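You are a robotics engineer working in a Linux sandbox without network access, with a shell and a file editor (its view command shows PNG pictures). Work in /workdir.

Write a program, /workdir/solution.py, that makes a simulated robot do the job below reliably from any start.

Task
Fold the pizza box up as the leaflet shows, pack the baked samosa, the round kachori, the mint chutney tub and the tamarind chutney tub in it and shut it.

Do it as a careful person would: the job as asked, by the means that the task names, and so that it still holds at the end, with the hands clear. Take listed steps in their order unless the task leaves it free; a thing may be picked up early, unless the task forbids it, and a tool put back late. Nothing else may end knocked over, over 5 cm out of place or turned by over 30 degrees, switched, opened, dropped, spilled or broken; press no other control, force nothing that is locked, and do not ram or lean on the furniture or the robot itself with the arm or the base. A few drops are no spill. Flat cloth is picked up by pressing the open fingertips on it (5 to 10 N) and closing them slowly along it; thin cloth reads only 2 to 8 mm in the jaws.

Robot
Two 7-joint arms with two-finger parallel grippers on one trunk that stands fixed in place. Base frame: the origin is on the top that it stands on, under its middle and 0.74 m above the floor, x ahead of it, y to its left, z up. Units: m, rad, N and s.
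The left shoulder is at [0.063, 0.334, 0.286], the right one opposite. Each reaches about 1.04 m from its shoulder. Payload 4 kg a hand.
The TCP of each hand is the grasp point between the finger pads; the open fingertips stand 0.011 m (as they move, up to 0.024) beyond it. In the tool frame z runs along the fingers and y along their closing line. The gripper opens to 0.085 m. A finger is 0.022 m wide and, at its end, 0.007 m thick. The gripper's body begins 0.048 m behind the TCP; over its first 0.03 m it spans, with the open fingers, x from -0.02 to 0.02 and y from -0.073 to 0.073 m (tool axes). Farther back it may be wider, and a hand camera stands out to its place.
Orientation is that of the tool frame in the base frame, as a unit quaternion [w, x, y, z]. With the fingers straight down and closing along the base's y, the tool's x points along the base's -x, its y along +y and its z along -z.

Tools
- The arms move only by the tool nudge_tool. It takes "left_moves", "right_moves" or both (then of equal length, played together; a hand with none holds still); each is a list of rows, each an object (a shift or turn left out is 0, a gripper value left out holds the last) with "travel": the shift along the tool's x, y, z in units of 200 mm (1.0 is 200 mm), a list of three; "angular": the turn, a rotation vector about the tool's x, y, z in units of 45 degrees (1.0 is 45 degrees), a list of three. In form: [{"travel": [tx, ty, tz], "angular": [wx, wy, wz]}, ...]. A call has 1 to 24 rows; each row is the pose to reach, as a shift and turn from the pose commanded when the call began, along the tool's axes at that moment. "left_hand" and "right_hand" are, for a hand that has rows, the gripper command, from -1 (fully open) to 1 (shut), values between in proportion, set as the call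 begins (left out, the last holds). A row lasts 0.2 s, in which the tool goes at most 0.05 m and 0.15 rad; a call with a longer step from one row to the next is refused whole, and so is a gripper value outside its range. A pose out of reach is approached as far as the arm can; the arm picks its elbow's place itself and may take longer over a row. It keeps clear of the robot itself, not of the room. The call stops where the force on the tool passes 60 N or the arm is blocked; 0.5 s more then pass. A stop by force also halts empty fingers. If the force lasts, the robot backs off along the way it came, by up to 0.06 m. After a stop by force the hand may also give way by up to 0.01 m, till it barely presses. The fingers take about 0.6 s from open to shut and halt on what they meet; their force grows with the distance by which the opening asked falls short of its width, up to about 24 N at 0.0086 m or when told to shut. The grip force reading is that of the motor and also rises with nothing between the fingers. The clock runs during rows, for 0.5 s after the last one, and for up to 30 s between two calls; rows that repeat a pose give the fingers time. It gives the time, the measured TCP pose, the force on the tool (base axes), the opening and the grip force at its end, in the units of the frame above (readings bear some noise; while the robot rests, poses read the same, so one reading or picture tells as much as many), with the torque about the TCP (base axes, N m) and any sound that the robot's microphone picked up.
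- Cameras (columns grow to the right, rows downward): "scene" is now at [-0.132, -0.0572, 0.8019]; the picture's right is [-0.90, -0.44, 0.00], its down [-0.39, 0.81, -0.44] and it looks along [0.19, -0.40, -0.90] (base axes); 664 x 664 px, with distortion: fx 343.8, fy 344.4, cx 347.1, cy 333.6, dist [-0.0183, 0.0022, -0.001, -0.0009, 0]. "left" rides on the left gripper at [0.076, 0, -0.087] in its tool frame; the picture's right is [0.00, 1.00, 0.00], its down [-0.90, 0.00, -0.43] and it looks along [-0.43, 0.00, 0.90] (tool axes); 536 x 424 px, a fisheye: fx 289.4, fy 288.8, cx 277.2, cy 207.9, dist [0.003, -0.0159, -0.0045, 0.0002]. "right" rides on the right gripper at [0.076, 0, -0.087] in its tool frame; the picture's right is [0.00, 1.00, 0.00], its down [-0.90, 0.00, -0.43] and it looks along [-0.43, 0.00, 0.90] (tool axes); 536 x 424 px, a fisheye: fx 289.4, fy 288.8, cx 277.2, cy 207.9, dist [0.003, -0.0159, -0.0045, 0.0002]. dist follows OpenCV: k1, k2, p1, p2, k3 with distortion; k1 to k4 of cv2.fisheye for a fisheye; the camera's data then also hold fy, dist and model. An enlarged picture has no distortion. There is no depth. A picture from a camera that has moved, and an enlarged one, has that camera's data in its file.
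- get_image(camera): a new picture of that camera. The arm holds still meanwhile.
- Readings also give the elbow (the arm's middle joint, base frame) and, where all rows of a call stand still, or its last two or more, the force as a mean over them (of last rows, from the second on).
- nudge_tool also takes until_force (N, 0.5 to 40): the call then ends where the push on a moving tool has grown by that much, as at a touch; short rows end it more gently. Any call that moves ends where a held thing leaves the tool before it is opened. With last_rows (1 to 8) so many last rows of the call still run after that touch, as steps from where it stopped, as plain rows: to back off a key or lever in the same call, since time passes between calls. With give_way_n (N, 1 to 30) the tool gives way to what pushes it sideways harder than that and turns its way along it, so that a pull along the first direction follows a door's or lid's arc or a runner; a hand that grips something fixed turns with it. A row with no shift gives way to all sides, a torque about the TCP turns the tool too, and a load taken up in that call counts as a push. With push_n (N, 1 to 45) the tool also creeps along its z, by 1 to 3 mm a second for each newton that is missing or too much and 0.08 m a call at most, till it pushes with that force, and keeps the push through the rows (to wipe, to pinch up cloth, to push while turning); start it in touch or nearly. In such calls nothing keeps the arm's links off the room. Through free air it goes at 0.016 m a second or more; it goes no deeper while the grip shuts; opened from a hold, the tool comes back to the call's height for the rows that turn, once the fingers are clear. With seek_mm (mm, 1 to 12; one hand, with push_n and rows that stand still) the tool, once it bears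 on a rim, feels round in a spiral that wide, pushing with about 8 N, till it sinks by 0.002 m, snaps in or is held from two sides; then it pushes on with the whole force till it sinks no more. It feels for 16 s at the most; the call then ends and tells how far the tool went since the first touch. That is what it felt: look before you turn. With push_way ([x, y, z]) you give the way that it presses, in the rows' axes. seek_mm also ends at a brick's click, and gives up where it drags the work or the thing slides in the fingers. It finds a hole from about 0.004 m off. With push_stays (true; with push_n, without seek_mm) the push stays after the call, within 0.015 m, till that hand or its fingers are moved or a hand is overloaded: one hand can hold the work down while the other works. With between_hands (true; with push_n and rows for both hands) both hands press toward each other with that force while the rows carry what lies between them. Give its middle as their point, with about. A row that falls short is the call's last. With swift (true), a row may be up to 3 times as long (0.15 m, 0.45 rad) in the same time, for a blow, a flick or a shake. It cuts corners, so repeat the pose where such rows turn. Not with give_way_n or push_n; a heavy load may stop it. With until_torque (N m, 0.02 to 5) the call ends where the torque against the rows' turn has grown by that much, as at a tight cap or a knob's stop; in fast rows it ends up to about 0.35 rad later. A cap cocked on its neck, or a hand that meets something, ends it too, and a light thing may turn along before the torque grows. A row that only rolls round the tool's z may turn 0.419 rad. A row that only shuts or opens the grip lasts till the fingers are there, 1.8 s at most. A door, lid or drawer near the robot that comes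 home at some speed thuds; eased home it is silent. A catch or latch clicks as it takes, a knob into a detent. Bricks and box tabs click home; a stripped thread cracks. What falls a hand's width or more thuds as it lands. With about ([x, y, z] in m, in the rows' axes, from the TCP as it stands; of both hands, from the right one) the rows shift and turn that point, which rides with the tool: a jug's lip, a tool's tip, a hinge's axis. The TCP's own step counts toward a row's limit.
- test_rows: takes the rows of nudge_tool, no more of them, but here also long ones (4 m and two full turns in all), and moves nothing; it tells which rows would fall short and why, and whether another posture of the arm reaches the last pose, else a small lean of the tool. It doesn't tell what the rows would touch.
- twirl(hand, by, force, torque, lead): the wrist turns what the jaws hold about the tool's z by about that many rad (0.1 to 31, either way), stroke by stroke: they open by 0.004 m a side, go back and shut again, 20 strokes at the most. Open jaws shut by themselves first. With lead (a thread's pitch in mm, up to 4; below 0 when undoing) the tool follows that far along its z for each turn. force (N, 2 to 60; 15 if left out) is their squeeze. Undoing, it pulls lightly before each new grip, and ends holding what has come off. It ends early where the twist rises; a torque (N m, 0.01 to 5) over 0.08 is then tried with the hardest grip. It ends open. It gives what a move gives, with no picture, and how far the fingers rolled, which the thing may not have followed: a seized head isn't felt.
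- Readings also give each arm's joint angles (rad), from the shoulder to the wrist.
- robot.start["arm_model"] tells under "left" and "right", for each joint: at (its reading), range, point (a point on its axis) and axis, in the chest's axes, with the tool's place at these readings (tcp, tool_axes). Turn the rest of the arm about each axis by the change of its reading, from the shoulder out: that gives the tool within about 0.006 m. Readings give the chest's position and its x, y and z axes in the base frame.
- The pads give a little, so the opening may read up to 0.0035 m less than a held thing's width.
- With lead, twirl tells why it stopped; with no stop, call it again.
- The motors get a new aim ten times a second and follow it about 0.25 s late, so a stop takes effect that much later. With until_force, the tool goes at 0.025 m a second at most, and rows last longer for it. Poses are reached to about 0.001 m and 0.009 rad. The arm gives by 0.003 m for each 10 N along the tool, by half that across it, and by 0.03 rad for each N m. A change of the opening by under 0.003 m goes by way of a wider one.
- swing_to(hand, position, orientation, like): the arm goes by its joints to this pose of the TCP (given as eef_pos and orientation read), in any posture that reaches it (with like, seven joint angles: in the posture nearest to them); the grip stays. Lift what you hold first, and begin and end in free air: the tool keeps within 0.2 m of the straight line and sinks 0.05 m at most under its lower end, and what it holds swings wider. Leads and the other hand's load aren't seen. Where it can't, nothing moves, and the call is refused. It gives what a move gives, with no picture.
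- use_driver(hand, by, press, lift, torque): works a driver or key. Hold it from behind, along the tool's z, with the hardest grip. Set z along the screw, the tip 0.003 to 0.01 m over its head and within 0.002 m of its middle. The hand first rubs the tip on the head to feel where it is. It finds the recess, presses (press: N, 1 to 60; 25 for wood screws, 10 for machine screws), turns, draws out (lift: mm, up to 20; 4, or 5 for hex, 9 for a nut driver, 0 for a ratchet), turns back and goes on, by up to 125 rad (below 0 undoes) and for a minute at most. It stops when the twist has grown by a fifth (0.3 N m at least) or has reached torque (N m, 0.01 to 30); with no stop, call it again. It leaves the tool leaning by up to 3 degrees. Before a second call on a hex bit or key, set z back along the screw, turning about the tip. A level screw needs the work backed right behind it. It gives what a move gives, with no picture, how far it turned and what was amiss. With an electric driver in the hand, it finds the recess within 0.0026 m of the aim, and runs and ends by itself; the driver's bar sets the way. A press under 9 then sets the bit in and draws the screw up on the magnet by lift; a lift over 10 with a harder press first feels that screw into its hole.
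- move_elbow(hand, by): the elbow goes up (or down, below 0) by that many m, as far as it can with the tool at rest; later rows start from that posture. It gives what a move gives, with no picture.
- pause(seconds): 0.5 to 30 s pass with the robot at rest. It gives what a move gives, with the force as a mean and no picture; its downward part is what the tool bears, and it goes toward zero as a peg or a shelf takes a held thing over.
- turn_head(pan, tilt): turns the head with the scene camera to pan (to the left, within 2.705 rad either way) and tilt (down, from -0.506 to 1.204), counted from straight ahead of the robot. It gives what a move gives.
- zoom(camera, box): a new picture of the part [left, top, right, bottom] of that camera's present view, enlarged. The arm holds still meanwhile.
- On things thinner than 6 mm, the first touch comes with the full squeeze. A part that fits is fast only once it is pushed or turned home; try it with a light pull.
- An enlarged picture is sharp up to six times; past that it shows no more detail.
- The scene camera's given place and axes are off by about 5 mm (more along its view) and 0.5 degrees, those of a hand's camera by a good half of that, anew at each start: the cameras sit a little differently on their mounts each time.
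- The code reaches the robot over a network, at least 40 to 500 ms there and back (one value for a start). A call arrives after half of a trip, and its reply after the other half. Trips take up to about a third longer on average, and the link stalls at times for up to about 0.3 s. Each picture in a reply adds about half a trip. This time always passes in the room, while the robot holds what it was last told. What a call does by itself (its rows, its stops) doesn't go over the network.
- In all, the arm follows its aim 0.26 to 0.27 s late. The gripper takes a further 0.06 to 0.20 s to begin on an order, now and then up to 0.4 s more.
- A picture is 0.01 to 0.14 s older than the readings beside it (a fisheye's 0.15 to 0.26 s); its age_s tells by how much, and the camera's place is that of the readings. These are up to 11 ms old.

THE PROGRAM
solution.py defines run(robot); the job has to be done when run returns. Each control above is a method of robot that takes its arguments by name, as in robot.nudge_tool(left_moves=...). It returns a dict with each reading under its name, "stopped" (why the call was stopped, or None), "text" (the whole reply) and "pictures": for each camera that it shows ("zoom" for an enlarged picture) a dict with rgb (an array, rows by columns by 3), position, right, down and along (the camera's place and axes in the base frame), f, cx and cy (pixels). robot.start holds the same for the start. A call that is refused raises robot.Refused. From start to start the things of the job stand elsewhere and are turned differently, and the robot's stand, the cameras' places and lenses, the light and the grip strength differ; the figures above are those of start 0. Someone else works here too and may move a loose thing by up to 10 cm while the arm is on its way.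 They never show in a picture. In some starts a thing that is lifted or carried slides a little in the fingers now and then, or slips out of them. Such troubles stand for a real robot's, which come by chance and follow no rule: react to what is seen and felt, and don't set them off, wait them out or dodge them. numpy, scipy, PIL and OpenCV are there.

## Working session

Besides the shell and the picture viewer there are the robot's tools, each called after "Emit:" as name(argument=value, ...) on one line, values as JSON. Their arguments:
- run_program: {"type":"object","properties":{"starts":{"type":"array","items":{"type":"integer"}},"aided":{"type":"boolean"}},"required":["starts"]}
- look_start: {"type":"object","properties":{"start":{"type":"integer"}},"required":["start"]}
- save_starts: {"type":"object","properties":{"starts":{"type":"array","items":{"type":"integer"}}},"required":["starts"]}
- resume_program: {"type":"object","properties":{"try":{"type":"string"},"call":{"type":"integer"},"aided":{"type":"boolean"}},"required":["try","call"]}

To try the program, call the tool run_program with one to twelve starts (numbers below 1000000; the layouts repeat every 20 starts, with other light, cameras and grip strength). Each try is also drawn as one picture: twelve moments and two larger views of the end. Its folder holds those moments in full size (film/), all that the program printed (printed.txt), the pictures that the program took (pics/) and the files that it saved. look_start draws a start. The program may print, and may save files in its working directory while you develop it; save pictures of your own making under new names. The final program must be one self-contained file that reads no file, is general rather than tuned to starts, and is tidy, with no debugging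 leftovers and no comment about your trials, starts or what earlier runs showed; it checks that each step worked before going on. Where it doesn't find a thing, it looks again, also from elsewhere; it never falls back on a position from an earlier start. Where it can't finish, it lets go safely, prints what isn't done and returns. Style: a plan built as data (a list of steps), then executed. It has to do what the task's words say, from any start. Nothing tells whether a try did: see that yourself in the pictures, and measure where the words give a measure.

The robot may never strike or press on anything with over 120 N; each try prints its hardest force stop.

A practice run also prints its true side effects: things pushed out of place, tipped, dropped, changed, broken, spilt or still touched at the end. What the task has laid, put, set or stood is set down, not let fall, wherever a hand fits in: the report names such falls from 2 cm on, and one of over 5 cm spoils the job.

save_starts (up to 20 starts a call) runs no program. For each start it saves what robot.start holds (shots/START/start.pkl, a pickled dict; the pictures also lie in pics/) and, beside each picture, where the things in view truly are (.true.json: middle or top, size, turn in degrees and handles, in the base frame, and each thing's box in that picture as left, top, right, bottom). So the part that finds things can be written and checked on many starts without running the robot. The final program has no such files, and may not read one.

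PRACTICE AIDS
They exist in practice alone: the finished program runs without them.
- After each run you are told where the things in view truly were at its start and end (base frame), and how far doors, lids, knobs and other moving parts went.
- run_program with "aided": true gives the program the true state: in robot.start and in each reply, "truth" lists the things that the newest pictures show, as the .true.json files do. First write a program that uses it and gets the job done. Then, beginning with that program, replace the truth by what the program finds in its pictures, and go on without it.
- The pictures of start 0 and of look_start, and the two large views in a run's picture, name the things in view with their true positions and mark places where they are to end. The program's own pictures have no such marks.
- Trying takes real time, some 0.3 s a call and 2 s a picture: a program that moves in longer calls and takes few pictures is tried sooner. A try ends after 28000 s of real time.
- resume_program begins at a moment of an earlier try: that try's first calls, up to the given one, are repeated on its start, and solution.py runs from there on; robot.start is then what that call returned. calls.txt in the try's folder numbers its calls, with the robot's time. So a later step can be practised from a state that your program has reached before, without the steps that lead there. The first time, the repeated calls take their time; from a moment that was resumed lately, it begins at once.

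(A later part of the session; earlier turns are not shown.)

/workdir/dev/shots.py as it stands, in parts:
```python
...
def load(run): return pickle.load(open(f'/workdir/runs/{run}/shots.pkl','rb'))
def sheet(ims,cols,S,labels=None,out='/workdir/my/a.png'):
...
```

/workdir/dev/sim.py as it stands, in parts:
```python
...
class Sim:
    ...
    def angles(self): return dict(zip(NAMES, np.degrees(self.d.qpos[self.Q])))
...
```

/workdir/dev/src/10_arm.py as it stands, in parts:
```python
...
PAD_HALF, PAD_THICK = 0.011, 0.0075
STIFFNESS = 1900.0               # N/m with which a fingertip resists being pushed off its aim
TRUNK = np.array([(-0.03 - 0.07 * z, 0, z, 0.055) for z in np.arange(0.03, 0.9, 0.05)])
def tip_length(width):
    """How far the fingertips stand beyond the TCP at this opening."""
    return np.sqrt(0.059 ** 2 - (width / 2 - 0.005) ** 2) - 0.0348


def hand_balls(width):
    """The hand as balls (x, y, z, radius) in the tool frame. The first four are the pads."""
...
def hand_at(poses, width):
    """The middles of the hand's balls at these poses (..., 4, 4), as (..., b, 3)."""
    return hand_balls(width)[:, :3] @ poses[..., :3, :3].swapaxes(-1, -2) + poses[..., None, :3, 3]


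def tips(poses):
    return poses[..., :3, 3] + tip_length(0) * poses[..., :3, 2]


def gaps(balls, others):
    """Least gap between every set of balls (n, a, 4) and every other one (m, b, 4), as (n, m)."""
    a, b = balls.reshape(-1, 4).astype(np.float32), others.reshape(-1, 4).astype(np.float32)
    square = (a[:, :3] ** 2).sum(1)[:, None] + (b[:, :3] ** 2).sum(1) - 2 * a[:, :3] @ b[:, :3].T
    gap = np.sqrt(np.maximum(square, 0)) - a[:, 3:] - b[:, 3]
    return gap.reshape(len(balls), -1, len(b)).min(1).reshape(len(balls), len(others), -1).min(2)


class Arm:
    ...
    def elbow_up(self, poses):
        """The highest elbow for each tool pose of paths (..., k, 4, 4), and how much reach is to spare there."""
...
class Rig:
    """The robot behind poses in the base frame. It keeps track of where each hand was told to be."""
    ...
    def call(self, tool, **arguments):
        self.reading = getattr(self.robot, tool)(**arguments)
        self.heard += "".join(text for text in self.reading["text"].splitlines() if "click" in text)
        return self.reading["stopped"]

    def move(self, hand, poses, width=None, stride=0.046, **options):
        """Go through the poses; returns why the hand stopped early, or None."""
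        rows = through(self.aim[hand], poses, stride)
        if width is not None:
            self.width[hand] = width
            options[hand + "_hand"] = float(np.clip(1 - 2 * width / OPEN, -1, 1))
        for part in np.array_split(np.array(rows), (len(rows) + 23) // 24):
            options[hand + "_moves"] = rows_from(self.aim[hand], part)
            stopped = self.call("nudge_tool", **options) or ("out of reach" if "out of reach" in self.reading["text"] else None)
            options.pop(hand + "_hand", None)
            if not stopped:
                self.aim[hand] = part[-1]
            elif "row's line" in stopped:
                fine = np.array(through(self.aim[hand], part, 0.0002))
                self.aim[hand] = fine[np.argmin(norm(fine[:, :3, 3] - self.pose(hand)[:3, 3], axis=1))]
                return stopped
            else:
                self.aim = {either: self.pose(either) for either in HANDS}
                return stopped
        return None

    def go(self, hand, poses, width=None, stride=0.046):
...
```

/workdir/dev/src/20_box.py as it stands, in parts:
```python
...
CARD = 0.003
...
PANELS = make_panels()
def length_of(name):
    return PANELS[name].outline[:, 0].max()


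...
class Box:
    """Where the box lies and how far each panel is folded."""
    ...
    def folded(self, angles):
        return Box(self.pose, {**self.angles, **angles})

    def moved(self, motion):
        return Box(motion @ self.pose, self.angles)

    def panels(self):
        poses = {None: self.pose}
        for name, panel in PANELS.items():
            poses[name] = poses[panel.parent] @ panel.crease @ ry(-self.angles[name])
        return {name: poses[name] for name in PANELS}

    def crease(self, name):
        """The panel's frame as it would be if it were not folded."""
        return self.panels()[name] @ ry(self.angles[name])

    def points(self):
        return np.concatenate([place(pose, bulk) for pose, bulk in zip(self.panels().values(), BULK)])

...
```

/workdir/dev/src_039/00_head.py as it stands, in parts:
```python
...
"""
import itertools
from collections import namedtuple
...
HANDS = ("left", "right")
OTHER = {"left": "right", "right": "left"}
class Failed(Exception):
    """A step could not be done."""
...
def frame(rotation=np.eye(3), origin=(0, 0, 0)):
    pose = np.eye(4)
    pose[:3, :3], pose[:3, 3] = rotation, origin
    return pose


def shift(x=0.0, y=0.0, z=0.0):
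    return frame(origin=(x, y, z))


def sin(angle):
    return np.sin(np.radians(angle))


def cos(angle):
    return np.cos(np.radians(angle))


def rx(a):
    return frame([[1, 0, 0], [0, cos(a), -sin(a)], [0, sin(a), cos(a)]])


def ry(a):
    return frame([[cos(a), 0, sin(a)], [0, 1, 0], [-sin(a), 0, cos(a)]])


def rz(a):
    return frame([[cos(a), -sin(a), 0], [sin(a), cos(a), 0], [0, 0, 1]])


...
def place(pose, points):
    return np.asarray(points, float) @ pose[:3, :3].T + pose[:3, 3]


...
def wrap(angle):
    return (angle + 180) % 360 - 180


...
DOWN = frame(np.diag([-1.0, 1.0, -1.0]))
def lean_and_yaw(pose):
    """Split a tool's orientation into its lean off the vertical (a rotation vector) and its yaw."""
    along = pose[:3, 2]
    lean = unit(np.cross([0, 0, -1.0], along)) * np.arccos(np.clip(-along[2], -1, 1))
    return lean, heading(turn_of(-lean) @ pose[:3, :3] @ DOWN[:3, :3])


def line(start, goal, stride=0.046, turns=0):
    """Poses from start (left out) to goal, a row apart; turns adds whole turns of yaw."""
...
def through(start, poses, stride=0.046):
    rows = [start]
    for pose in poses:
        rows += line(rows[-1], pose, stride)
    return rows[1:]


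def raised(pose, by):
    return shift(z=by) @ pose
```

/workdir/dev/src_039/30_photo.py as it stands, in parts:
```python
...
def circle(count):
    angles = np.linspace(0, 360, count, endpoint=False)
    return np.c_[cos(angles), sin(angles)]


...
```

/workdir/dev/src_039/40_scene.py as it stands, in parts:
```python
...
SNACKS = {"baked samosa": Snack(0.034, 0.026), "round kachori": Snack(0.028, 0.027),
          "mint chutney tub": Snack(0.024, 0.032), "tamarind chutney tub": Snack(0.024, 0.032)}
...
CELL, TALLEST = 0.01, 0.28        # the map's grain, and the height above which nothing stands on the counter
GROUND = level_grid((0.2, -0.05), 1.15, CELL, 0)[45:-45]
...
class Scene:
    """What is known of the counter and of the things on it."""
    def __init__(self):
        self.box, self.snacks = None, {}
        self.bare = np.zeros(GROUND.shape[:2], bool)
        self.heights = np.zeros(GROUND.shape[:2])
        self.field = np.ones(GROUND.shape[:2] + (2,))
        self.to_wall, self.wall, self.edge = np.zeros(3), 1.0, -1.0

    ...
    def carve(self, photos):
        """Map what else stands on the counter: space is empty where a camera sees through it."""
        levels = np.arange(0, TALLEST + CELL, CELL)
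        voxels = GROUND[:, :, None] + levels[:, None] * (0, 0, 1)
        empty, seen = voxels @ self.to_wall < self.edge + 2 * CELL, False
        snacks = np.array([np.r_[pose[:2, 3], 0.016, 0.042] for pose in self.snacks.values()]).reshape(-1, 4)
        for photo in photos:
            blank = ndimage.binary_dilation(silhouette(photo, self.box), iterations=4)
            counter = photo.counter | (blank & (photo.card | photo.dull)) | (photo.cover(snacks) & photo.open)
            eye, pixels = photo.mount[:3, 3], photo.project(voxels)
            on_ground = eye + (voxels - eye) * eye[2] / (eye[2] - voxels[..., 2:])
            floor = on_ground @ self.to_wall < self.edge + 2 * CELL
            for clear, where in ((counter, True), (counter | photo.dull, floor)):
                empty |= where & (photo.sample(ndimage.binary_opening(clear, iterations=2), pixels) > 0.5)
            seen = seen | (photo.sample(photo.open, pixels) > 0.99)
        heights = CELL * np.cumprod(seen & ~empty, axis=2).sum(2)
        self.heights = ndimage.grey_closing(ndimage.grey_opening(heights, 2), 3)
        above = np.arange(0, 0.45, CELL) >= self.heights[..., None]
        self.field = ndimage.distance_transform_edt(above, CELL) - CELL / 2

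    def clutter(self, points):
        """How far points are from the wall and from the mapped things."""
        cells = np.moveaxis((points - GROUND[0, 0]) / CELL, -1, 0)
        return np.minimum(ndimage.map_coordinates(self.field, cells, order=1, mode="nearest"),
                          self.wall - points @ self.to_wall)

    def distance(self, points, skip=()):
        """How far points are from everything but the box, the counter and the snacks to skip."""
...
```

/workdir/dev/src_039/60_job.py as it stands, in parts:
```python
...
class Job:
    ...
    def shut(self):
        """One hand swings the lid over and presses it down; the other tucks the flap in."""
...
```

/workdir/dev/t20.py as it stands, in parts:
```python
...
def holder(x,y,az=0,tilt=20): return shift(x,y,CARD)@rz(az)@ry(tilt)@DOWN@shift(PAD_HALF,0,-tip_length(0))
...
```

```bash
cd /workdir
python3 - <<'EOF'
p='dev/src/10_arm.py';s=open(p).read()
s=s.replace('''            else:
                self.aim = {either: self.pose(either) for either in HANDS}
                return stopped
''','''            else:
                slack = HANDS if "its limit" in stopped or "blocked" in stopped else [hand]
                self.aim.update({either: self.pose(either) for either in slack})
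                return stopped
''')
open(p,'w').write(s)

p='dev/src/40_scene.py';s=open(p).read()
s=s.replace("self.box, self.snacks = None, {}","self.box, self.snacks = Box(shift(z=-1)), {}")
s=s.replace('''        self.heights = ndimage.grey_closing(ndimage.grey_opening(heights, 2), 3)
        above = np.arange(0, 0.45, CELL) >= self.heights[..., None]
        self.field = ndimage.distance_transform_edt(above, CELL) - CELL / 2
''','''        self.fill(ndimage.grey_closing(ndimage.grey_opening(heights, 2), 3))

    def fill(self, heights):
        self.heights = heights
        self.field = ndimage.distance_transform_edt(np.arange(0, 0.45, CELL) >= heights[..., None], CELL) - CELL

    def inland(self, points):
        """How far points lie inside the counter's edge."""
        return points @ self.to_wall - self.edge
''')
open(p,'w').write(s)
EOF
cat > dev/src/50_plan.py <<'EOF'


# ---------------------------------------------------------------- choosing hands and routes

Choice = namedtuple("Choice", "score hand style poses balls")
Stance = namedtuple("Stance", "pose joints balls")
Move = namedtuple("Move", "hand rows width")
APART = 0.02                     # the least gap between the two arms
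SNUG = 0.005                     # the least gap between an arm and anything else
ROOMY = 0.03                     # a gap beyond which more room is of no use


class Ways:
    """The ways for a hand to do something: path(*style) for all combinations of styles (value: cost)."""

    def __init__(self, path, styles, width=0.0):
        self.styles, self.width = list(itertools.product(*styles)), width
        self.costs = np.array([sum(options[value] for options, value in zip(styles, style)) for style in self.styles])
        self.poses = np.array([path(*style) for style in self.styles])
        knuckles = hand_at(self.poses, width)[..., 4:, 2] - hand_balls(width)[4:, 3]
        self.room = knuckles.min((1, 2)) + 0.012

    def avoiding(self, boxes, touched=(), slack=0.0, first_ball=0):
        """Keep the hand off all panels of these boxes but the touched ones."""
        centres, radii = hand_at(self.poses, self.width)[..., first_ball:, :], hand_balls(self.width)[first_ball:, 3]
        for box in boxes:
            self.room = np.minimum(self.room, (box.distance(centres, touched) - radii).min((1, 2)) + slack)
        return self


def crossings(start, goal, height, bow):
    """Rows up to a height, across in a bow away from the robot, and down, with the wrist turning either way."""
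    top = [raised(pose, max(0, height - pose[2, 3])) for pose in (start, goal)]
    for turns in (0, -np.sign(wrap(lean_and_yaw(goal)[1] - lean_and_yaw(start)[1]))):
        across = line(*top, 0.036 if bow else 0.046, turns)
        arch = bow * np.sin(np.linspace(0, np.pi, len(across) + 1))[1:]
        yield ((line(start, top[0]) if top[0][2, 3] > start[2, 3] else [])
               + [shift(out) @ pose for out, pose in zip(arch, across)]
               + (line(top[1], goal) if top[1][2, 3] > goal[2, 3] else []))


class Planner:
    """Finds which hand does what, and collision-free routes there."""

    def __init__(self, rig, scene):
        self.rig, self.scene = rig, scene

    def room(self, hand, balls, skip=()):
        """Least gap of each posture (..., b, 4) from the robot's body, the clutter and the snacks."""
        gap = (self.scene.distance(balls[..., :3], skip) - balls[..., 3]).min(-1)
        for fixed, near in ((np.r_[TRUNK, self.rig.arms[OTHER[hand]].stub], 2), (self.rig.arms[hand].stub, 10)):
            moving = balls[..., :-near, :]
            gap = np.minimum(gap, gaps(moving.reshape(-1, *moving.shape[-2:]), fixed[None]).reshape(gap.shape))
        return gap

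    def rank(self, hand, ways, origin=np.eye(4), skip=(), keep=12, allowed=None):
        """The best of the ways, laid out from an origin, that this hand can reach with room to spare."""
        arm, poses = self.rig.arms[hand], origin @ ways.poses
        elbows, spare = arm.elbow_up(poses)
        spare = spare.min(1)
        fit = np.flatnonzero((spare > 0.005) & (ways.room > SNUG) & (allowed(poses) if allowed else True))
        if not len(fit):
            return []
        balls = arm.balls(poses[fit], elbows[fit], ways.width)
        room = np.minimum(self.room(hand, balls, skip).min(1), ways.room[fit])
        scores = np.minimum(room, ROOMY) + np.minimum(spare[fit], ROOMY) / 2 - ways.costs[fit]
        return [Choice(scores[i], hand, ways.styles[fit[i]], poses[fit[i]], balls[i])
                for i in np.argsort(-scores) if room[i] > SNUG][:keep]

    def pairs(self, fold, origin, skip=()):
        """(score, worker's choice, holder's choice) for all that go together, the best first."""
        def off_the_brink(poses):
            low = tips(poses)[..., 2] < 0.008
            return ~(low & (np.abs(self.scene.inland(tips(poses)) + 0.017) < 0.018)).any(1)

        def supported(poses):
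            return self.scene.inland(tips(poses[:, -1])) > fold.footing

        found = []
        for hand in HANDS:
            workers = self.rank(hand, fold.work, origin, skip, 12, off_the_brink)
            holders = workers and self.rank(OTHER[hand], fold.holds, origin, skip, 120, supported)
            if holders:
                bodies = np.array([choice.balls[-1] for choice in holders])
                for worker in workers:
                    apart = gaps(worker.balls[fold.together], bodies).min(0) - APART
                    scores = np.minimum(apart, ROOMY) + [choice.score for choice in holders]
                    found += [(worker.score + scores[i], worker, holders[i])
                              for i in np.argsort(-np.where(apart > 0, scores, -1))[:2] if apart[i] > 0]
        return sorted(found, key=lambda pair: -pair[0])

    def stances(self):
        return {hand: Stance(self.rig.aim[hand], self.rig.joints(hand), self.rig.balls(hand)) for hand in HANDS}

    def route(self, stances, hand, poses, width, load=0.0):
        """A move of one hand to poses[0] after which the other poses can follow, and the stances then.

        load is how far something held hangs below the TCP. Without such a move the result is None.
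        """
        start, goal, side = stances[hand].pose, poses[0], 1 if hand == "left" else -1
        arches = ((0, 0), (0.16, 0), (0.16, 0.12), (0.23, 0), (0.23, 0.12), (0.30, 0), (0.30, 0.12), (0.38, 0))
        direct = [rows for height, bow in arches for rows in crossings(start, goal, height, bow)]
        found = self.best_route(stances, hand, direct, poses, width, load)
        if not found:
            steps = (-0.1 * start[:3, 2], (0, 0.12 * side, 0.04), (0.1, 0.05 * side, 0.04))
            found = self.best_route(stances, hand, [
                line(start, shift(*step) @ start) + rows for step in steps for height in (0.16, 0.32)
                for rows in crossings(shift(*step) @ start, goal, height, 0)], poses, width, load)
        return found

    def best_route(self, stances, hand, routes, poses, width, load):
        arm, goal, tail = self.rig.arms[hand], poses[0], through(poses[0], poses[1:], 0.1)
        count = max(map(len, routes))
        paths = np.array([rows + [goal] * (count - len(rows)) + tail for rows in routes])
        joints, elbows, misses = arm.follow(stances[hand].joints, paths)
        balls = arm.balls(paths, elbows, width)
        moving = balls[:, :count]
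        cargo = paths[:, :count, :3, 3] - (0, 0, load / 2)
        gap = np.minimum(self.room(hand, moving), (self.scene.box.distance(moving[..., :3]) - moving[..., 3]).min(-1))
        gap = np.minimum(gap, np.minimum(self.scene.box.distance(cargo), self.scene.distance(cargo)) - 1.2 * load)
        apart = gaps(balls.reshape(-1, *balls.shape[2:]), stances[OTHER[hand]].balls[None]).reshape(len(routes), -1)
        apart -= APART + np.minimum(apart[:, :1] - APART - 0.012, 0) * (np.arange(apart.shape[1]) < 3)
        tightest = np.minimum(np.minimum(gap[:, 0], gap[:, -1]) - 0.012, 0)[:, None]
        gap = np.minimum(gap - tightest, apart[:, :count] + 0.004).min(1)
        slack = (arm.limits[:, 1] - np.abs(joints))[..., [0, 2, 4, 6]].min(2)
        good = ((misses.max(1) < 0.004) & (gap > 0.008) & (apart.min(1) > -0.004)
                & (slack[:, count - 1:].min(1) > 0.15) & (np.abs(np.diff(joints, axis=1)).max((1, 2)) < 0.5))
        if not good.any():
            return None
        merit = np.minimum(gap, ROOMY) + 0.02 * np.minimum(slack.min(1), 0.5) - [0.0004 * len(rows) for rows in routes]
        best = np.argmax(np.where(good, merit, -np.inf))
        return Move(hand, routes[best], width), {**stances, hand: Stance(poses[-1], joints[best, -1], balls[best, -1])}

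    def parkings(self, stances, hand):
        """Moves to places high up on the hand's own side, with the stances after them."""
        side = 1 if hand == "left" else -1
        for x, y in ((0.42, 0.30), (0.38, 0.55), (0.25, 0.72), (0.50, 0.12)):
            for yaw in (0, 90 * side, -90 * side):
                found = self.route(stances, hand, [shift(x, side * y, 0.34) @ rz(yaw) @ DOWN], self.rig.width[hand])
                if found:
                    yield found
                    break

    def approaches(self, stances, hand, poses, width, load=0.0):
        """Lists of moves that bring a hand to poses[0], the other making way if it has to, and the stances after."""
        for aside, before in itertools.chain([(None, stances)], self.parkings(stances, OTHER[hand])):
            found = self.route(before, hand, poses, width, load)
            if found:
                yield [aside] * bool(aside) + [found[0]], found[1]
EOF
cat > dev/src/60_folds.py <<'EOF'


# ---------------------------------------------------------------- two hands on the box

HOLD_FORCE = 40.0                # with which the holding hand presses the box on the counter
GENTLY = 0.004                   # length of a row that lands a finger on something hard


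class Grip:
    """One hand at work on the box. Its poses and forces are in the box's frame."""

    def __init__(self, rig, choice, origin):
        self.rig, self.hand, self.style, self.origin = rig, choice.hand, choice.style, origin
        self.way_in, self.way_out = list(inv(origin) @ choice.poses), []

    def go(self, poses, stride=0.046):
        self.rig.go(self.hand, self.origin @ np.array(poses), stride=stride)

    def aim(self):
        return inv(self.origin) @ self.rig.aim[self.hand]

    def pose(self):
        return inv(self.origin) @ self.rig.pose(self.hand)

    def force(self):
        return self.rig.force(self.hand) @ self.origin[:3, :3]

    def land(self):
        """Set the shut fingers down at the end of the way in."""
        *above, spot = self.way_in
        self.way_out = self.way_in[::-1]
        self.go(above[1:] + line(above[-1], raised(spot, -0.012), 1.5 * GENTLY), stride=0.025)
        if self.force()[2] < 3:
            raise Failed("the box was not felt under the holding hand")

    def brace(self, sideways=(0, 0), down=HOLD_FORCE):
        """Press down, and lean against a sideways push that the other hand is going to give."""
        for _ in range(4):
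            force = self.force()
            excess = force - (*sideways, down)
            if norm(excess) < 4:
                break
            self.way_out.insert(0, self.aim())
            give = np.clip((self.pose() - self.aim())[2, 3] / max(force[2], 3), 0.0003, 0.001)
            grown = force[:2] * max(1, down / max(force[2], 10)) - sideways
            self.go([shift(*np.clip(np.r_[grown / 1600, excess[2] * give], -0.015, 0.015)) @ self.aim()], stride=0.008)

    def bear_down(self, force, seconds):
        """Press straight down with about this force for a while: a crease sets the more, the longer it is held."""
        for _ in range(4):
            missing = force - self.force()[2]
            if missing < 0.15 * force:
                break
            self.go([raised(self.aim(), -missing / 2900)], stride=0.005)
        self.rig.call("pause", seconds=seconds)

    def catch_edge(self, finger, reach, push):
        """Slide a fingertip along the counter till it pushes on a panel's edge with about this force.

        finger(u, z) is the tool u out and z up from the panel's crease. Returns the edge's u, how far
        the aim lies beyond it, and the z that keeps the fingertip on the counter.
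        """
        down, lean = -0.003, (push - 3) / STIFFNESS + 0.003
        outward = (finger(1, 0) - finger(0, 0))[:3, 3]
        self.go([finger(reach + 0.009, z) for z in (0.012, 0.005, 0.002, 0, down)], stride=0.03)
        down += np.clip((self.force()[2] - 4) / STIFFNESS, -0.0015, 0.001)
        for _ in range(4):
            self.go([finger(reach - lean, down)], stride=GENTLY)
            force = self.force() @ outward
            if force > 0.9 * push:
                edge = reach + (self.pose() - finger(reach, 0))[:3, 3] @ outward
                return edge, edge - reach + lean, down
            lean += min((1.1 * push - force) / STIFFNESS * 1.4, 0.006)
        raise Failed("the panel's edge was not felt")

    def lift_edge(self, finger, reach, push, scrub):
        """Lift a panel that lies flat to 65 degrees.

        Friction on the edge lifts it at first, by the angle scrub. The panel then springs back to a
        little above the counter, and the fingertip takes it again, now from below its edge.
        """
        edge, lean, down = self.catch_edge(finger, reach, push)

        def arc(inward, sink, angles):
            return [finger((edge - inward) * cos(a), max((edge - inward) * sin(a) - sink, down)) for a in angles]

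        clear = finger(edge + 0.005, 0.3 * reach * sin(scrub))
        self.go(arc(lean, 0.002, scrub * np.array([0, 0.2, 0.45, 0.7, 1, 1, 0.65]))
                + [clear] + line(clear, finger(edge + 0.005, down), 0.8 * GENTLY))
        self.go([finger(edge, down)] + arc(0.8 * lean, 0.0045, (0, 8, 14, 21)) + arc(0.5 * lean, 0.0045, (30, 41, 53, 65)))
        if self.force() @ (finger(1, 0) - finger(0, 0))[:3, 3] < 0.08 / reach:
            raise Failed("its edge slipped off the finger")


# ---------------------------------------------------------------- the folds
# A style lists the values that a pose may be varied by, each with its cost in metres of clearance.

LEANS = {0: 0, 12: 0.004, -12: 0.004, 24: 0.012, -24: 0.012}
STOOPS = {0: 0, 9: 0.007, 18: 0.022}
FLIPS = {1: 0, -1: 0}
TURNS = dict.fromkeys(range(0, 360, 30), 0)
TILTS = {15: 0, 27: 0.001, 37: 0.003, 46: 0.005, 55: 0.009}
FRONT_STRIP = ("front wall", "wall top", "inner wall")
LID_STRIP = ("back wall", "lid", "flap", "left wing", "right wing")


def poker(spot, lean, stoop, flip):
    """The shut tool with its narrow side facing along -x of the spot and its lowest corner on the spot."""
    return (spot @ rx(lean) @ ry(-stoop) @ shift(PAD_HALF, PAD_THICK * np.sign(lean), tip_length(0))
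            @ rz(90 + 90 * flip) @ DOWN)


def presser(turn, tilt):
    """The shut tool, tilted towards a heading, with its lowest edge at the origin."""
    return rz(turn) @ ry(tilt) @ DOWN @ shift(PAD_HALF * np.sign(tilt), 0, -tip_length(0))


class Fold:
    """A fold that one hand makes while the other holds the box down, planned in the box's frame.

    A kind of fold says by which styles and path the working hand goes, which panels it touches, where the
    other may press, what states the box passes through, and which outcomes a look has to tell apart,
    the wanted one first.
    """

    footing = 0.03               # how far inside the counter's edge the holding hand must press
    together = slice(None)       # the working hand's poses that the holding hand has to be clear of

    def __init__(self, name, angles):
        self.name, self.box = name, Box(np.eye(4), angles)
        self.held, self.crease, self.reach = self.box, self.box.crease(name), length_of(name)
        self.describe()
        self.passes = [self.held] + [self.held.folded(state) for state in self.states]
        self.bulk = np.concatenate([box.points() for box in self.passes])

    @functools.cached_property
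    def work(self):
        return Ways(self.path, self.styles).avoiding([self.held], self.touched, slack=0.012, first_ball=4)

    @functools.cached_property
    def holds(self):
        def path(spot, turn, tilt):
            return [shift(*spot, CARD + z) @ presser(turn, tilt) for z in (0.075, 0.012, 0)]

        return Ways(path, [self.spots, TURNS, TILTS]).avoiding(self.passes, ["floor"])

    def finger(self, style, u, z):
        """The tool with its fingertip u out and z up from the crease."""
        return poker(self.crease @ shift(u, style[0], z), *style[1:4])

    def take_hold(self, holder):
        holder.land()
        holder.brace(-6 * self.crease[:2, 0])


class Flap(Fold):
    """A flat panel is lifted by its edge and pressed right over; it springs back by about half."""

    def on_arc(self, style, angle):
        radius = self.reach - 0.0085
        return self.finger(style, radius * cos(angle) + 0.0015 * sin(angle), radius * sin(angle) - 0.0015 * cos(angle))

    def path(self, *style):
        return [self.finger(style, self.reach + 0.01, 0.08), self.finger(style, self.reach + 0.01, 0),
                self.on_arc(style, 90), self.on_arc(style, self.most), raised(self.on_arc(style, 90), 0.05)]

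    def lift(self, worker):
        style = worker.style
        if self.box.angles[self.name] < 22:
            worker.lift_edge(functools.partial(self.finger, style), self.reach, 15, 32)
        else:
            worker.go([self.finger(style, self.reach + 0.01, 0.008)] + [self.on_arc(style, a) for a in range(13, 66, 13)], 0.03)


class Side(Flap):
    most = 175

    def describe(self):
        ears = [self.name.replace("side", end + " ear") for end in ("front", "back")]
        self.touched = [self.name] + ears
        self.styles = [{0: 0, 0.03: 0.006, -0.03: 0.006, 0.06: 0.015, -0.06: 0.015}, LEANS, STOOPS, FLIPS]
        self.spots = {(-self.crease[0, 0] * x, y): 0.3 * abs(y) for x in (0.01, 0.04) for y in (-0.03, 0, 0.03)}
        self.states = [{self.name: angle, **dict.fromkeys(ears, -35 * (angle > 90))} for angle in (50, 92, 160)]
        self.outcomes = [self.states[1]] + [{self.name: angle} for angle in (0, 15, 35, 60)]

    def make(self, worker, holder):
        style = worker.style
        self.lift(worker)
        worker.go([self.on_arc(style, a) for a in (78, 92, 106, 120, 134)]
                  + [self.finger(style, -0.042, 0.022), self.finger(style, -0.049, 0.010)])
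        worker.bear_down(28, 7.5)
        worker.go([self.finger(style, -0.046, 0.006), self.finger(style, -0.044, 0.018)], stride=0.015)
        worker.go([self.on_arc(style, a) for a in range(145, 60, -13)] + [self.finger(style, 0.03, 0.1)])


class Wing(Flap):
    """The holding hand presses the lid flat, which rocks the tray up behind it."""

    most, rest = 168, 100

    def describe(self):
        box = self.box.folded({"lid": self.box.angles["lid"] / 2})
        self.held = box.moved(box.folded({"back wall": 0, "lid": 0}).panels()["lid"] @ inv(box.panels()["lid"]))
        self.crease, self.touched = self.held.crease(self.name), [self.name, "lid"]
        side = round(self.crease[0, 0])
        self.styles = [{-side * y: 0.2 * abs(y + 0.01) for y in (0.01, -0.01, -0.035)}, LEANS, STOOPS, FLIPS]
        self.states = [{self.name: angle} for angle in (self.rest, self.most)]
        self.outcomes = [{self.name: angle} for angle in (self.rest, 0, 0.25 * self.rest, 0.5 * self.rest)]

    @functools.cached_property
    def holds(self):
        wall, lid = self.box.angles["back wall"], self.box.angles["lid"]
        slopes = [(a, lid) for a in np.linspace(wall + 22, 0, 7)] + [(0, 4), (0, 0)]
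        lids = [self.box.folded({"back wall": a, "lid": b}).panels()["lid"] for a, b in slopes]

        def path(spot, turn, tilt):
            return [shift(*place(pose, (*spot, CARD / 2))) @ presser(turn, tilt) for pose in lids]

        ways = Ways(path, [{(0.085, 0): 0, (0.085, 0.015): 0.001, (0.085, -0.015): 0.001}, TURNS, TILTS])
        return ways.avoiding(self.passes, ["lid", "back wall"])

    def make(self, worker, holder):
        style = worker.style
        self.lift(worker)
        worker.go([self.on_arc(style, a) for a in [*range(78, self.most, 14), self.most]])
        if self.most > 160:
            worker.bear_down(14, 3)
        worker.go([self.on_arc(style, a) for a in np.arange(self.most - 14, 0.36 * self.most, -13)]
                  + [self.finger(style, 0.045, 0.05), self.finger(style, 0.045, 0.1)])


class LidFlap(Wing):
    """The flap gets only half a fold: its spring against the front wall is what keeps the lid shut."""

    most, rest = 110, 53


class Ear(Fold):
    """An ear is swept round almost to its side wall, so that it springs back to about square.

    The fingertip keeps low and turns with the ear: a higher push would tip the wall and jam the ear.
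    """

    most, seconds, rest = 162, 0, 84

    def describe(self):
        self.side, self.end = (1 if "right" in self.name else -1), (-1 if "front" in self.name else 1)
        self.first = 20 if self.box.angles[self.name] > 70 else -68
        self.touched = [self.name, PANELS[self.name].parent]
        self.styles = [{(0, 0): 0.004, (10, 0): 0, (20, 0): 0, (30, 0): 0.004, (20, 10): 0.008, (30, 10): 0.008}, FLIPS]
        self.spots = {(x, -self.end * y): 0 for x in (-0.04, 0, 0.04) for y in (0, 0.03)}
        self.states = [{self.name: angle} for angle in (self.rest, 30, 125)]
        self.outcomes = [{self.name: angle} for angle in (self.rest, -35, -15, 10)]

    def finger(self, style, angle, radius=0.038, z=0.007):
        (lean, inward), flip = style
        side, end = self.side, self.end
        along, normal = np.array([-side * sin(angle), end * cos(angle), 0]), np.array([side * cos(angle), end * sin(angle), 0])
        turn = rx(-end * lean) @ ry(-side * inward) @ rz(side * end * np.clip(angle, -25, 140) + 90 + 90 * flip) @ DOWN
        depth, low = np.abs(np.array([normal, (0, 0, 1)]) @ turn[:3, :2]) @ (PAD_HALF, PAD_THICK)
        tip = (side * 0.0915, end * 0.0935, z + low) + radius * along + (depth + CARD / 2) * normal
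        return shift(*tip) @ turn @ shift(z=-tip_length(0))

    def path(self, *style):
        return ([self.finger(style, self.first, 0.05, z) for z in (0.08, 0.007)]
                + [self.finger(style, a) for a in np.linspace(max(self.first, 0), self.most, 4)] + [self.finger(style, 60, z=0.08)])

    def take_hold(self, holder):
        holder.land()
        holder.brace()

    def make(self, worker, holder):
        finger = functools.partial(self.finger, worker.style)
        worker.go([finger(self.first, 0.05), finger(self.first + 18, 0.044)]
                  + [finger(a) for a in [*range(self.first + 34, self.most, 14), self.most]], stride=0.03)
        if self.seconds:
            worker.rig.call("pause", seconds=self.seconds)
        worker.go([finger(a) for a in range(146, 60, -14)] + [finger(60, z=0.08)], stride=0.03)


class FirmEar(Ear):
    """A back ear is set past square, so that it cannot hold the back wall down.

    That takes a push which the side walls stand only after the front wall has locked them.
    """

    most, seconds, rest = 172, 6, 98


class Front(Fold):
    """The front wall is stood up and the inner wall rolled down over the ears till its tabs click in."""

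    span = 0.1067                # from the front crease to the inner wall's edge

    def describe(self):
        self.touched = FRONT_STRIP
        self.styles = [{0: 0}, LEANS, {0: 0}, FLIPS]
        self.spots = {(x, y): 0.04 * abs(x) for x in (-0.04, 0, 0.04) for y in (0.025, 0.05)}
        self.states = [dict(zip(FRONT_STRIP, angles)) for angles in ((45, 0, 0), (90, 10, 10), (90, 70, 50))]
        self.outcomes = [dict(zip(FRONT_STRIP, angles)) for angles in ((90, 90, 90), (0, 0, 0), (20, 8, 8), (35, 20, 20), (48, 46, 45))]

    def stroke(self, style, *points):
        return [self.finger(style, u / 1000, z / 1000) for u, z in points]

    def path(self, *style):
        return self.stroke(style, (117, 100), (117, 0), (60, 70), (-21, 90), (-59, 32), (-28, 14), (-40, 100))

    def make(self, worker, holder):
        stroke = functools.partial(self.stroke, worker.style)
        if self.box.angles["wall top"] > 30:
            worker.go(stroke((50, 62), (25, 62), (13, 65), (0, 68), (-20, 66), (-35, 58), (-44, 48), (-50, 36)), stride=0.02)
        else:
            if self.box.angles["front wall"] < 12:
                worker.lift_edge(functools.partial(self.finger, worker.style), self.span, 12, 24)
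            else:
                worker.go(stroke((117, 6), (95, 12), (85, 40), (65, 65), (40, 84)), stride=0.03)
            worker.go(stroke(*ROLL_PATH), stride=0.012)
        worker.go(stroke((-56, 18), (-47, 9), (-42, 5)), stride=0.012)
        self.drive_home(worker, holder, stroke)

    def drive_home(self, worker, holder, stroke):
        """The tabs scrape over the floor, and the box gives way a little: the holding hand tells how far."""
        origin, anchor = worker.origin, tips(holder.pose())

        def follow():
            worker.origin = origin @ shift(*(tips(holder.pose()) - anchor)[:2])

        holder.brace((0, -12))
        for u, z in ((-35, 5), (-26, 13), (-20, 17), (-14, 20), (-9, 22), (-4, 24)):
            follow()
            worker.go(stroke((u, z)), stride=0.005)
            follow()
            if place(inv(self.crease), tips(worker.pose()))[0] + PAD_HALF > -0.0105 or norm(worker.force()) > 42:
                break
        worker.go(stroke((-30, z - 5), (-40, 30), (-40, 75)), stride=0.02)
        holder.brace(down=25)
        follow()
        worker.go(stroke((-15, 75), (-15, 59), (-15, 55), (-15, 52), (-15, 49)), stride=0.02)
        if worker.force()[2] > 4:
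            worker.bear_down(20, 0.5)
        worker.go(stroke((-16, 60), (-16, 120)))


ROLL_PATH = ((12, 90), (-20, 92), (-38, 82), (-44, 64), (-50, 46), (-68, 36))


class Lid(Fold):
    """The back wall and the lid are stood up; they spring back more than half way.

    Friction on its edge lifts the lid off the counter, so that a slanting finger gets under it.
    """

    hinge, span = length_of("back wall"), length_of("lid") + length_of("flap")

    def describe(self):
        self.touched = ["flap", "lid"]
        self.styles = [{0: 0, 0.04: 0.004, -0.04: 0.004}, LEANS, FLIPS, {35: 0, 25: 0.008}]
        self.spots = {(x, y): 0.04 * abs(x) for x in (-0.04, 0, 0.04) for y in (-0.04, -0.01)}
        self.states = [{"back wall": angle, "lid": 26} for angle in (0, 40, 80)]
        self.outcomes = [{"back wall": wall, "lid": lid, "flap": flap} for wall, lid, flap in ((26, 15, 11), (0, 0, 0), (0, 10, 8), (0, 28, 11), (0, 50, 11))]

    def finger(self, style, u, z):
        return poker(self.crease @ shift(self.hinge + u, style[0], z), style[1], 0, style[2])

    def under(self, style, wall, lid=None, radius=0.208, below=0.015):
        lid = min(14 + wall, 24) if lid is None else lid
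        u, z = self.hinge * cos(wall) + radius * cos(wall + lid), self.hinge * sin(wall) + radius * sin(wall + lid)
        return poker(self.crease @ shift(u, style[0], z - below * cos(wall + lid)), style[1], -style[3], style[2])

    def path(self, *style):
        under = functools.partial(self.under, style)
        return [self.finger(style, self.span + 0.01, 0.08), self.finger(style, self.span + 0.01, 0), under(0, 0, self.span + 0.02, -0.03),
                under(30), under(60), under(92), under(20, radius=self.span + 0.03, below=-0.02)]

    def make(self, worker, holder):
        finger, under, span = functools.partial(self.finger, worker.style), functools.partial(self.under, worker.style), self.span
        if self.box.angles["lid"] < 9:
            edge, lean, down = worker.catch_edge(finger, span, 9)

            def arc(inward, angles):
                return [finger((edge - inward) * cos(a), max((edge - inward) * sin(a) - 0.003, down)) for a in angles]

            worker.go(arc(lean, (1.5, 5, 10, 17, 25, 34, 27)) + arc(0, [18]) + arc(-0.007, [11]), stride=0.035)
        slant = 2 * PAD_HALF * sin(worker.style[3]) + 0.004
        worker.go([under(0, 0, span + 0.03, -0.028), under(0, 0, span + 0.02, -slant), under(0, 0, 0.21, -slant)]
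                  + [under(a) for a in (0, 10, 20, 32, 44, 56, 68, 80, 88, 92, 92, 92)], stride=0.035)
        worker.go([under(a) for a in range(80, 19, -12)]
                  + [under(18, radius=span + 0.03), under(20, radius=span + 0.03, below=-0.06)], stride=0.04)


class Shut(Fold):
    """One hand swings the lid over and presses it down. The other stops the box from sliding, then tucks the flap in."""

    footing, together = -np.inf, slice(-2, None)

    def describe(self):
        self.first = min(self.box.angles["back wall"] + 0.8 * self.box.angles["lid"], 56)
        self.touched = LID_STRIP
        self.styles = [LEANS, {0: 0, -10: 0.004}, FLIPS]
        self.states = [self.swung(angle) for angle in (60, 90, 120, 150, 180)]
        self.outcomes = [{"back wall": wall, "lid": lid, "flap": flap} for wall, lid, flap in
                         ((89, 93, 87), (20, 10, 53), (40, 25, 55), (50, 45, 58), (70, 60, 60), (88, 70, 70))]

    @staticmethod
    def swung(angle):
        wall = min(90, angle, 50 + (angle - 50) * 0.68)
        return {"back wall": wall, "lid": angle - wall}

    def behind(self, style, angle, radius=None, below=None):
        """The finger on the back of the lid at this angle, on its edge at first and then nearer its hinge."""
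        radius = radius or np.interp(angle, (88, 98, 128, 160), (length_of("lid"), 0.16, 0.125, 0.1))
        below = (0.018 * (angle < 90) if below is None else below) - 2 * PAD_HALF * max(0, sin(angle - 180 - style[1]))
        lid = self.box.folded(self.swung(angle)).panels()["lid"]
        return poker(shift(*place(lid, (radius, 0, -CARD / 2)) - (0, 0, below)) @ rz(90), *style)

    @staticmethod
    def before(style, y, z):
        return poker(shift(0, y, z - 2 * PAD_HALF * sin(style[1])) @ rz(-90), *style)

    def path(self, *style):
        return [self.behind(style, self.first, 0.205, below) for below in (-0.07, 0.025)] + [self.behind(style, a) for a in (60, 88, 130, 180)]

    @functools.cached_property
    def holds(self):
        def path(*style):
            return [self.before(style, y, z) for y, z in ((-0.125, 0.11), (-0.125, 0.025), (-0.14, 0.085), (-0.068, 0.059))]

        return Ways(path, [LEANS, {-10: 0, -20: 0.004}, FLIPS]).avoiding([self.box], slack=0.012, first_ball=4)

    def take_hold(self, holder):
        holder.way_out = [self.before(holder.style, -0.13, 0.12)]
        holder.go([self.before(holder.style, y, 0.025) for y in (-0.125, -0.1)], stride=0.025)

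    def make(self, worker, holder):
        behind, before = functools.partial(self.behind, worker.style), functools.partial(self.before, holder.style)

        def crease_at(angle):
            return 0.095 + length_of("lid") * cos(angle)

        worker.go([worker.way_in[1]] + [behind(a) for a in [*np.linspace(self.first, 58, 4), *range(68, 119, 10)]], stride=0.025)
        holder.go([before(-0.125, 0.03), before(-0.14, 0.085)], stride=0.025)
        worker.go([behind(a) for a in (128, 138, 148, 160)], stride=0.02)
        holder.go([before(-0.112, 0.077), before(-0.098, 0.065), before(crease_at(160) + 0.008, 0.059)], stride=0.012)
        for angle, over in ((166, 0.008), (171, 0.007), (176, 0.003)):
            holder.go([before(crease_at(angle) + over, 0.059)], stride=0.006)
            worker.go([behind(angle)], stride=0.006)
        holder.go([before(-0.115, 0.062), before(-0.125, 0.12)], stride=0.02)
        worker.go([behind(180)], stride=0.006)
        worker.bear_down(14, 2)
        worker.go([behind(180, below=-0.01), behind(180, below=-0.1)], stride=0.02)
EOF
git status 2>/dev/null | head -1; mv dev/src/60_job.py dev/old_job.py; sed -i 's/^import itertools/import functools\nimport itertools/' dev/src/00_head.py
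cat > dev/lay.py <<'EOF'
# offline layouts: carved maps + true start poses
import sys,glob,pickle,time,json;sys.path.insert(0,'/workdir/dev')
import numpy as np
np.set_printoptions(precision=3,suppress=True,linewidth=220)
from shots import sheet
exec("".join(open(f).read() for f in sorted(glob.glob('/workdir/dev/src/[0-9]*.py'))))
SC=pickle.load(open('/workdir/my/scenes.pkl','rb'))
LIKE={4:2,7:2,13:2,8:1,10:1,12:17,15:1,9:0,16:14,19:6}
class R: pass
def truth_of(st):
    return {t['name']:t for f in glob.glob(f'/workdir/shots/{st}/pics/*.true.json') for t in json.load(open(f))['things']}
def layout(st):
    d=dict(SC[LIKE.get(st,st)]);sc=Scene();sc.__dict__.update(d);sc.box=Box(d['box']);sc.snacks=dict(d['snacks'])
    H=sc.heights.copy()
    if st in LIKE:
        T=truth_of(st);b=T['pizza box'];sc.box=Box(shift(*b['centre'][:2])@rz(b['yaw']))
        for n in SNACKS:
            if n in T: sc.snacks[n]=shift(*T[n]['centre'][:2])@rz(T[n].get('yaw',0))
            else: print('no truth for',n,st)
        H[sc.box.distance(GROUND)<0.02]=0
    sc.fill(H)
    r=R();r.start=pickle.load(open(f'/workdir/shots/{st%20}/start.pkl','rb'))
    return sc,Rig(r)
def px(p,k=3): return np.round(((np.asarray(p)[...,:2]-GROUND[0,0,:2])/CELL*k+1))[...,::-1].astype(np.int32)
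def base_im(sc,k=3):
    im=cv2.applyColorMap(np.uint8(sc.heights/0.3*255),cv2.COLORMAP_JET)[...,::-1].copy();im[sc.heights==0]=(90,90,90)
    w=GROUND@sc.to_wall;im[w<sc.edge]=(20,20,20);im[w>sc.wall]=(230,230,230);im=cv2.resize(im,None,fx=k,fy=k,interpolation=cv2.INTER_NEAREST)
    for c in((0.06,0.33),(0.06,-0.33),(-0.03,0)): cv2.circle(im,tuple(px(c,k)),int(4.7*k),(255,255,255),1)
    return im
def draw_box(im,b,col,k=3):
    for pose,bd in zip(b.panels().values(),BORDERS): cv2.polylines(im,[px(place(pose,bd),k)],True,col,1)
def draw_snacks(im,sn,k=3,fill=-1):
    for n,p in sn.items(): cv2.circle(im,tuple(px(p[:3,3],k)),int(2.7*k),{'b':(255,120,0),'r':(255,220,0),'m':(0,255,0),'t':(255,0,0)}[n[0]],fill)
SEQ=[(Side,'left side'),(Side,'right side')]+[(Ear,f'{s} {e} ear') for e in('front','back') for s in('left','right')]+[(Front,'front wall'),(FirmEar,'left back ear'),(FirmEar,'right back ear'),(Lid,'back wall'),(Wing,'left wing'),(Wing,'right wing'),(LidFlap,'flap'),(Shut,'lid')]
def folds():
    a={};out=[]
    for K,n in SEQ:
        f=K(n,a);out.append(f);a={**a,**f.outcomes[0]}
    return out
EOF
cat > dev/t21.py <<'EOF'
from lay import *
t=time.time();F=folds();print(time.time()-t)
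for f in F:
    t=time.time();w,h=f.work,f.holds;print(type(f).__name__,f.name,len(w.costs),(w.room>SNUG).sum(),len(h.costs),(h.room>SNUG).sum(),'%.2f'%(time.time()-t),end=' | ')
    sc,rig=layout(3);P=Planner(rig,sc);t=time.time();p=P.pairs(f,shift(0.344,-0.27)@rz(-4),SNACKS)
    print('%.2f'%(time.time()-t),len(p),p and (round(p[0][0],3),p[0][1].hand,p[0][1].style,p[0][2].style))
EOF
cd dev; OMP_NUM_THREADS=1 python3 t21.py
```

```text
0.022634506225585938
Side left side 150 150 360 351 0.21 | 0.07 23 (np.float64(0.095), 'left', (-0.03, 12, 0, 1), ((np.float64(0.04), 0), 300, 37))
Side right side 150 150 360 255 0.18 | 0.05 23 (np.float64(0.072), 'right', (0.03, -12, 0, 1), ((np.float64(-0.01), -0.03), 150, 27))
Ear left front ear 12 12 360 243 0.15 | 0.01 2 (np.float64(0.11), 'right', ((30, 10), -1), ((0, 0.03), 30, 15))
Ear right front ear 12 12 360 243 0.15 | 0.02 10 (np.float64(0.119), 'right', ((20, 0), 1), ((-0.04, 0.03), 180, 15))
Ear left back ear 12 12 360 234 0.10 | 0.03 8 (np.float64(0.083), 'left', ((30, 10), 1), ((0, -0.03), 300, 27))
Ear right back ear 12 12 360 234 0.14 | 0.02 11 (np.float64(0.107), 'left', ((30, 0), 1), ((0, -0.03), 300, 15))
Front front wall 10 10 360 192 0.14 | 0.02 6 (np.float64(0.076), 'right', (0, -12, 0, 1), ((0, 0.05), 30, 37))
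FirmEar left back ear 12 12 360 210 0.15 | 0.03 14 (np.float64(0.086), 'left', ((30, 0), -1), ((0, -0.03), 90, 15))
FirmEar right back ear 12 12 360 210 0.15 | 0.03 13 (np.float64(0.099), 'left', ((30, 0), 1), ((0, -0.03), 300, 15))
Lid back wall 60 60 360 60 0.17 | 0.02 24 (np.float64(0.091), 'left', (0.04, 12, 1, 35), ((0, -0.01), 300, 27))
Wing left wing 90 90 180 159 0.21 | 0.08 26 (np.float64(0.101), 'right', (-0.01, 12, 0, 1), ((0.085, -0.015), 30, 55))
Wing right wing 90 90 180 143 0.21 | 0.07 26 (np.float64(0.075), 'right', (0.035, 0, 0, 1), ((0.085, 0), 210, 46))
LidFlap flap 30 30 180 138 0.14 | 0.06 23 (np.float64(0.093), 'left', (0.0, 12, 0, 1), ((0.085, 0.015), 330, 37))
Shut lid 20 20 20 20 0.05 | 0.01 14 (np.float64(0.11), 'left', (0, -10, 1), (0, -20, 1))
```

```bash
cd /workdir/dev; cat > t22.py <<'EOF'
from lay import *
import sys
st=int(sys.argv[1]);yaw=float(sys.argv[2]);sc,rig=layout(st);P=Planner(rig,sc);F=folds()
x0,x1,y0,y1=map(float,sys.argv[3:7])
fixed=np.r_[TRUNK,rig.arms['left'].stub,rig.arms['right'].stub]
ims=[];k=5
for f in [F[i] for i in (0,1,2,3,4,5,6,9,10,11,12,13)]:
    im=base_im(sc,k)
    for x in np.arange(x0,x1,0.03):
        for y in np.arange(y0,y1,0.05):
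            B=shift(x,y)@rz(yaw);pts=place(B,f.bulk);hi=pts[pts[:,2]>0.008]
            if sc.clutter(pts).min()<0.005 or gaps(np.c_[hi,0*hi[:,0]][None],fixed[None])[0,0]<0.01: col=(0,0,0)
            else:
                p=P.pairs(f,B,SNACKS);col=(255,0,0) if not p else (255,160,0) if p[0][0]<0.05 else (255,255,0) if p[0][0]<0.08 else (0,255,0)
            cv2.circle(im,tuple(px((x,y),k)),5,col,-1)
    a,b=px((-0.1,-0.95),k),px((0.7,0.55),k)
    ims.append(im[a[1]:b[1],a[0]:b[0]][::-1,::-1])
sheet(ims,3,620,[F[i].name for i in (0,1,2,3,4,5,6,9,10,11,12,13)],out=f'/workdir/my/{sys.argv[7]}.png')
EOF
export OMP_NUM_THREADS=1; time (python3 t22.py 0 180 0.2 0.39 -0.7 -0.1 a & python3 t22.py 11 0 0.15 0.56 -0.5 0.35 b; wait)
```

```text
real	0m15.956s
user	0m23.105s
sys	0m0.887s
```

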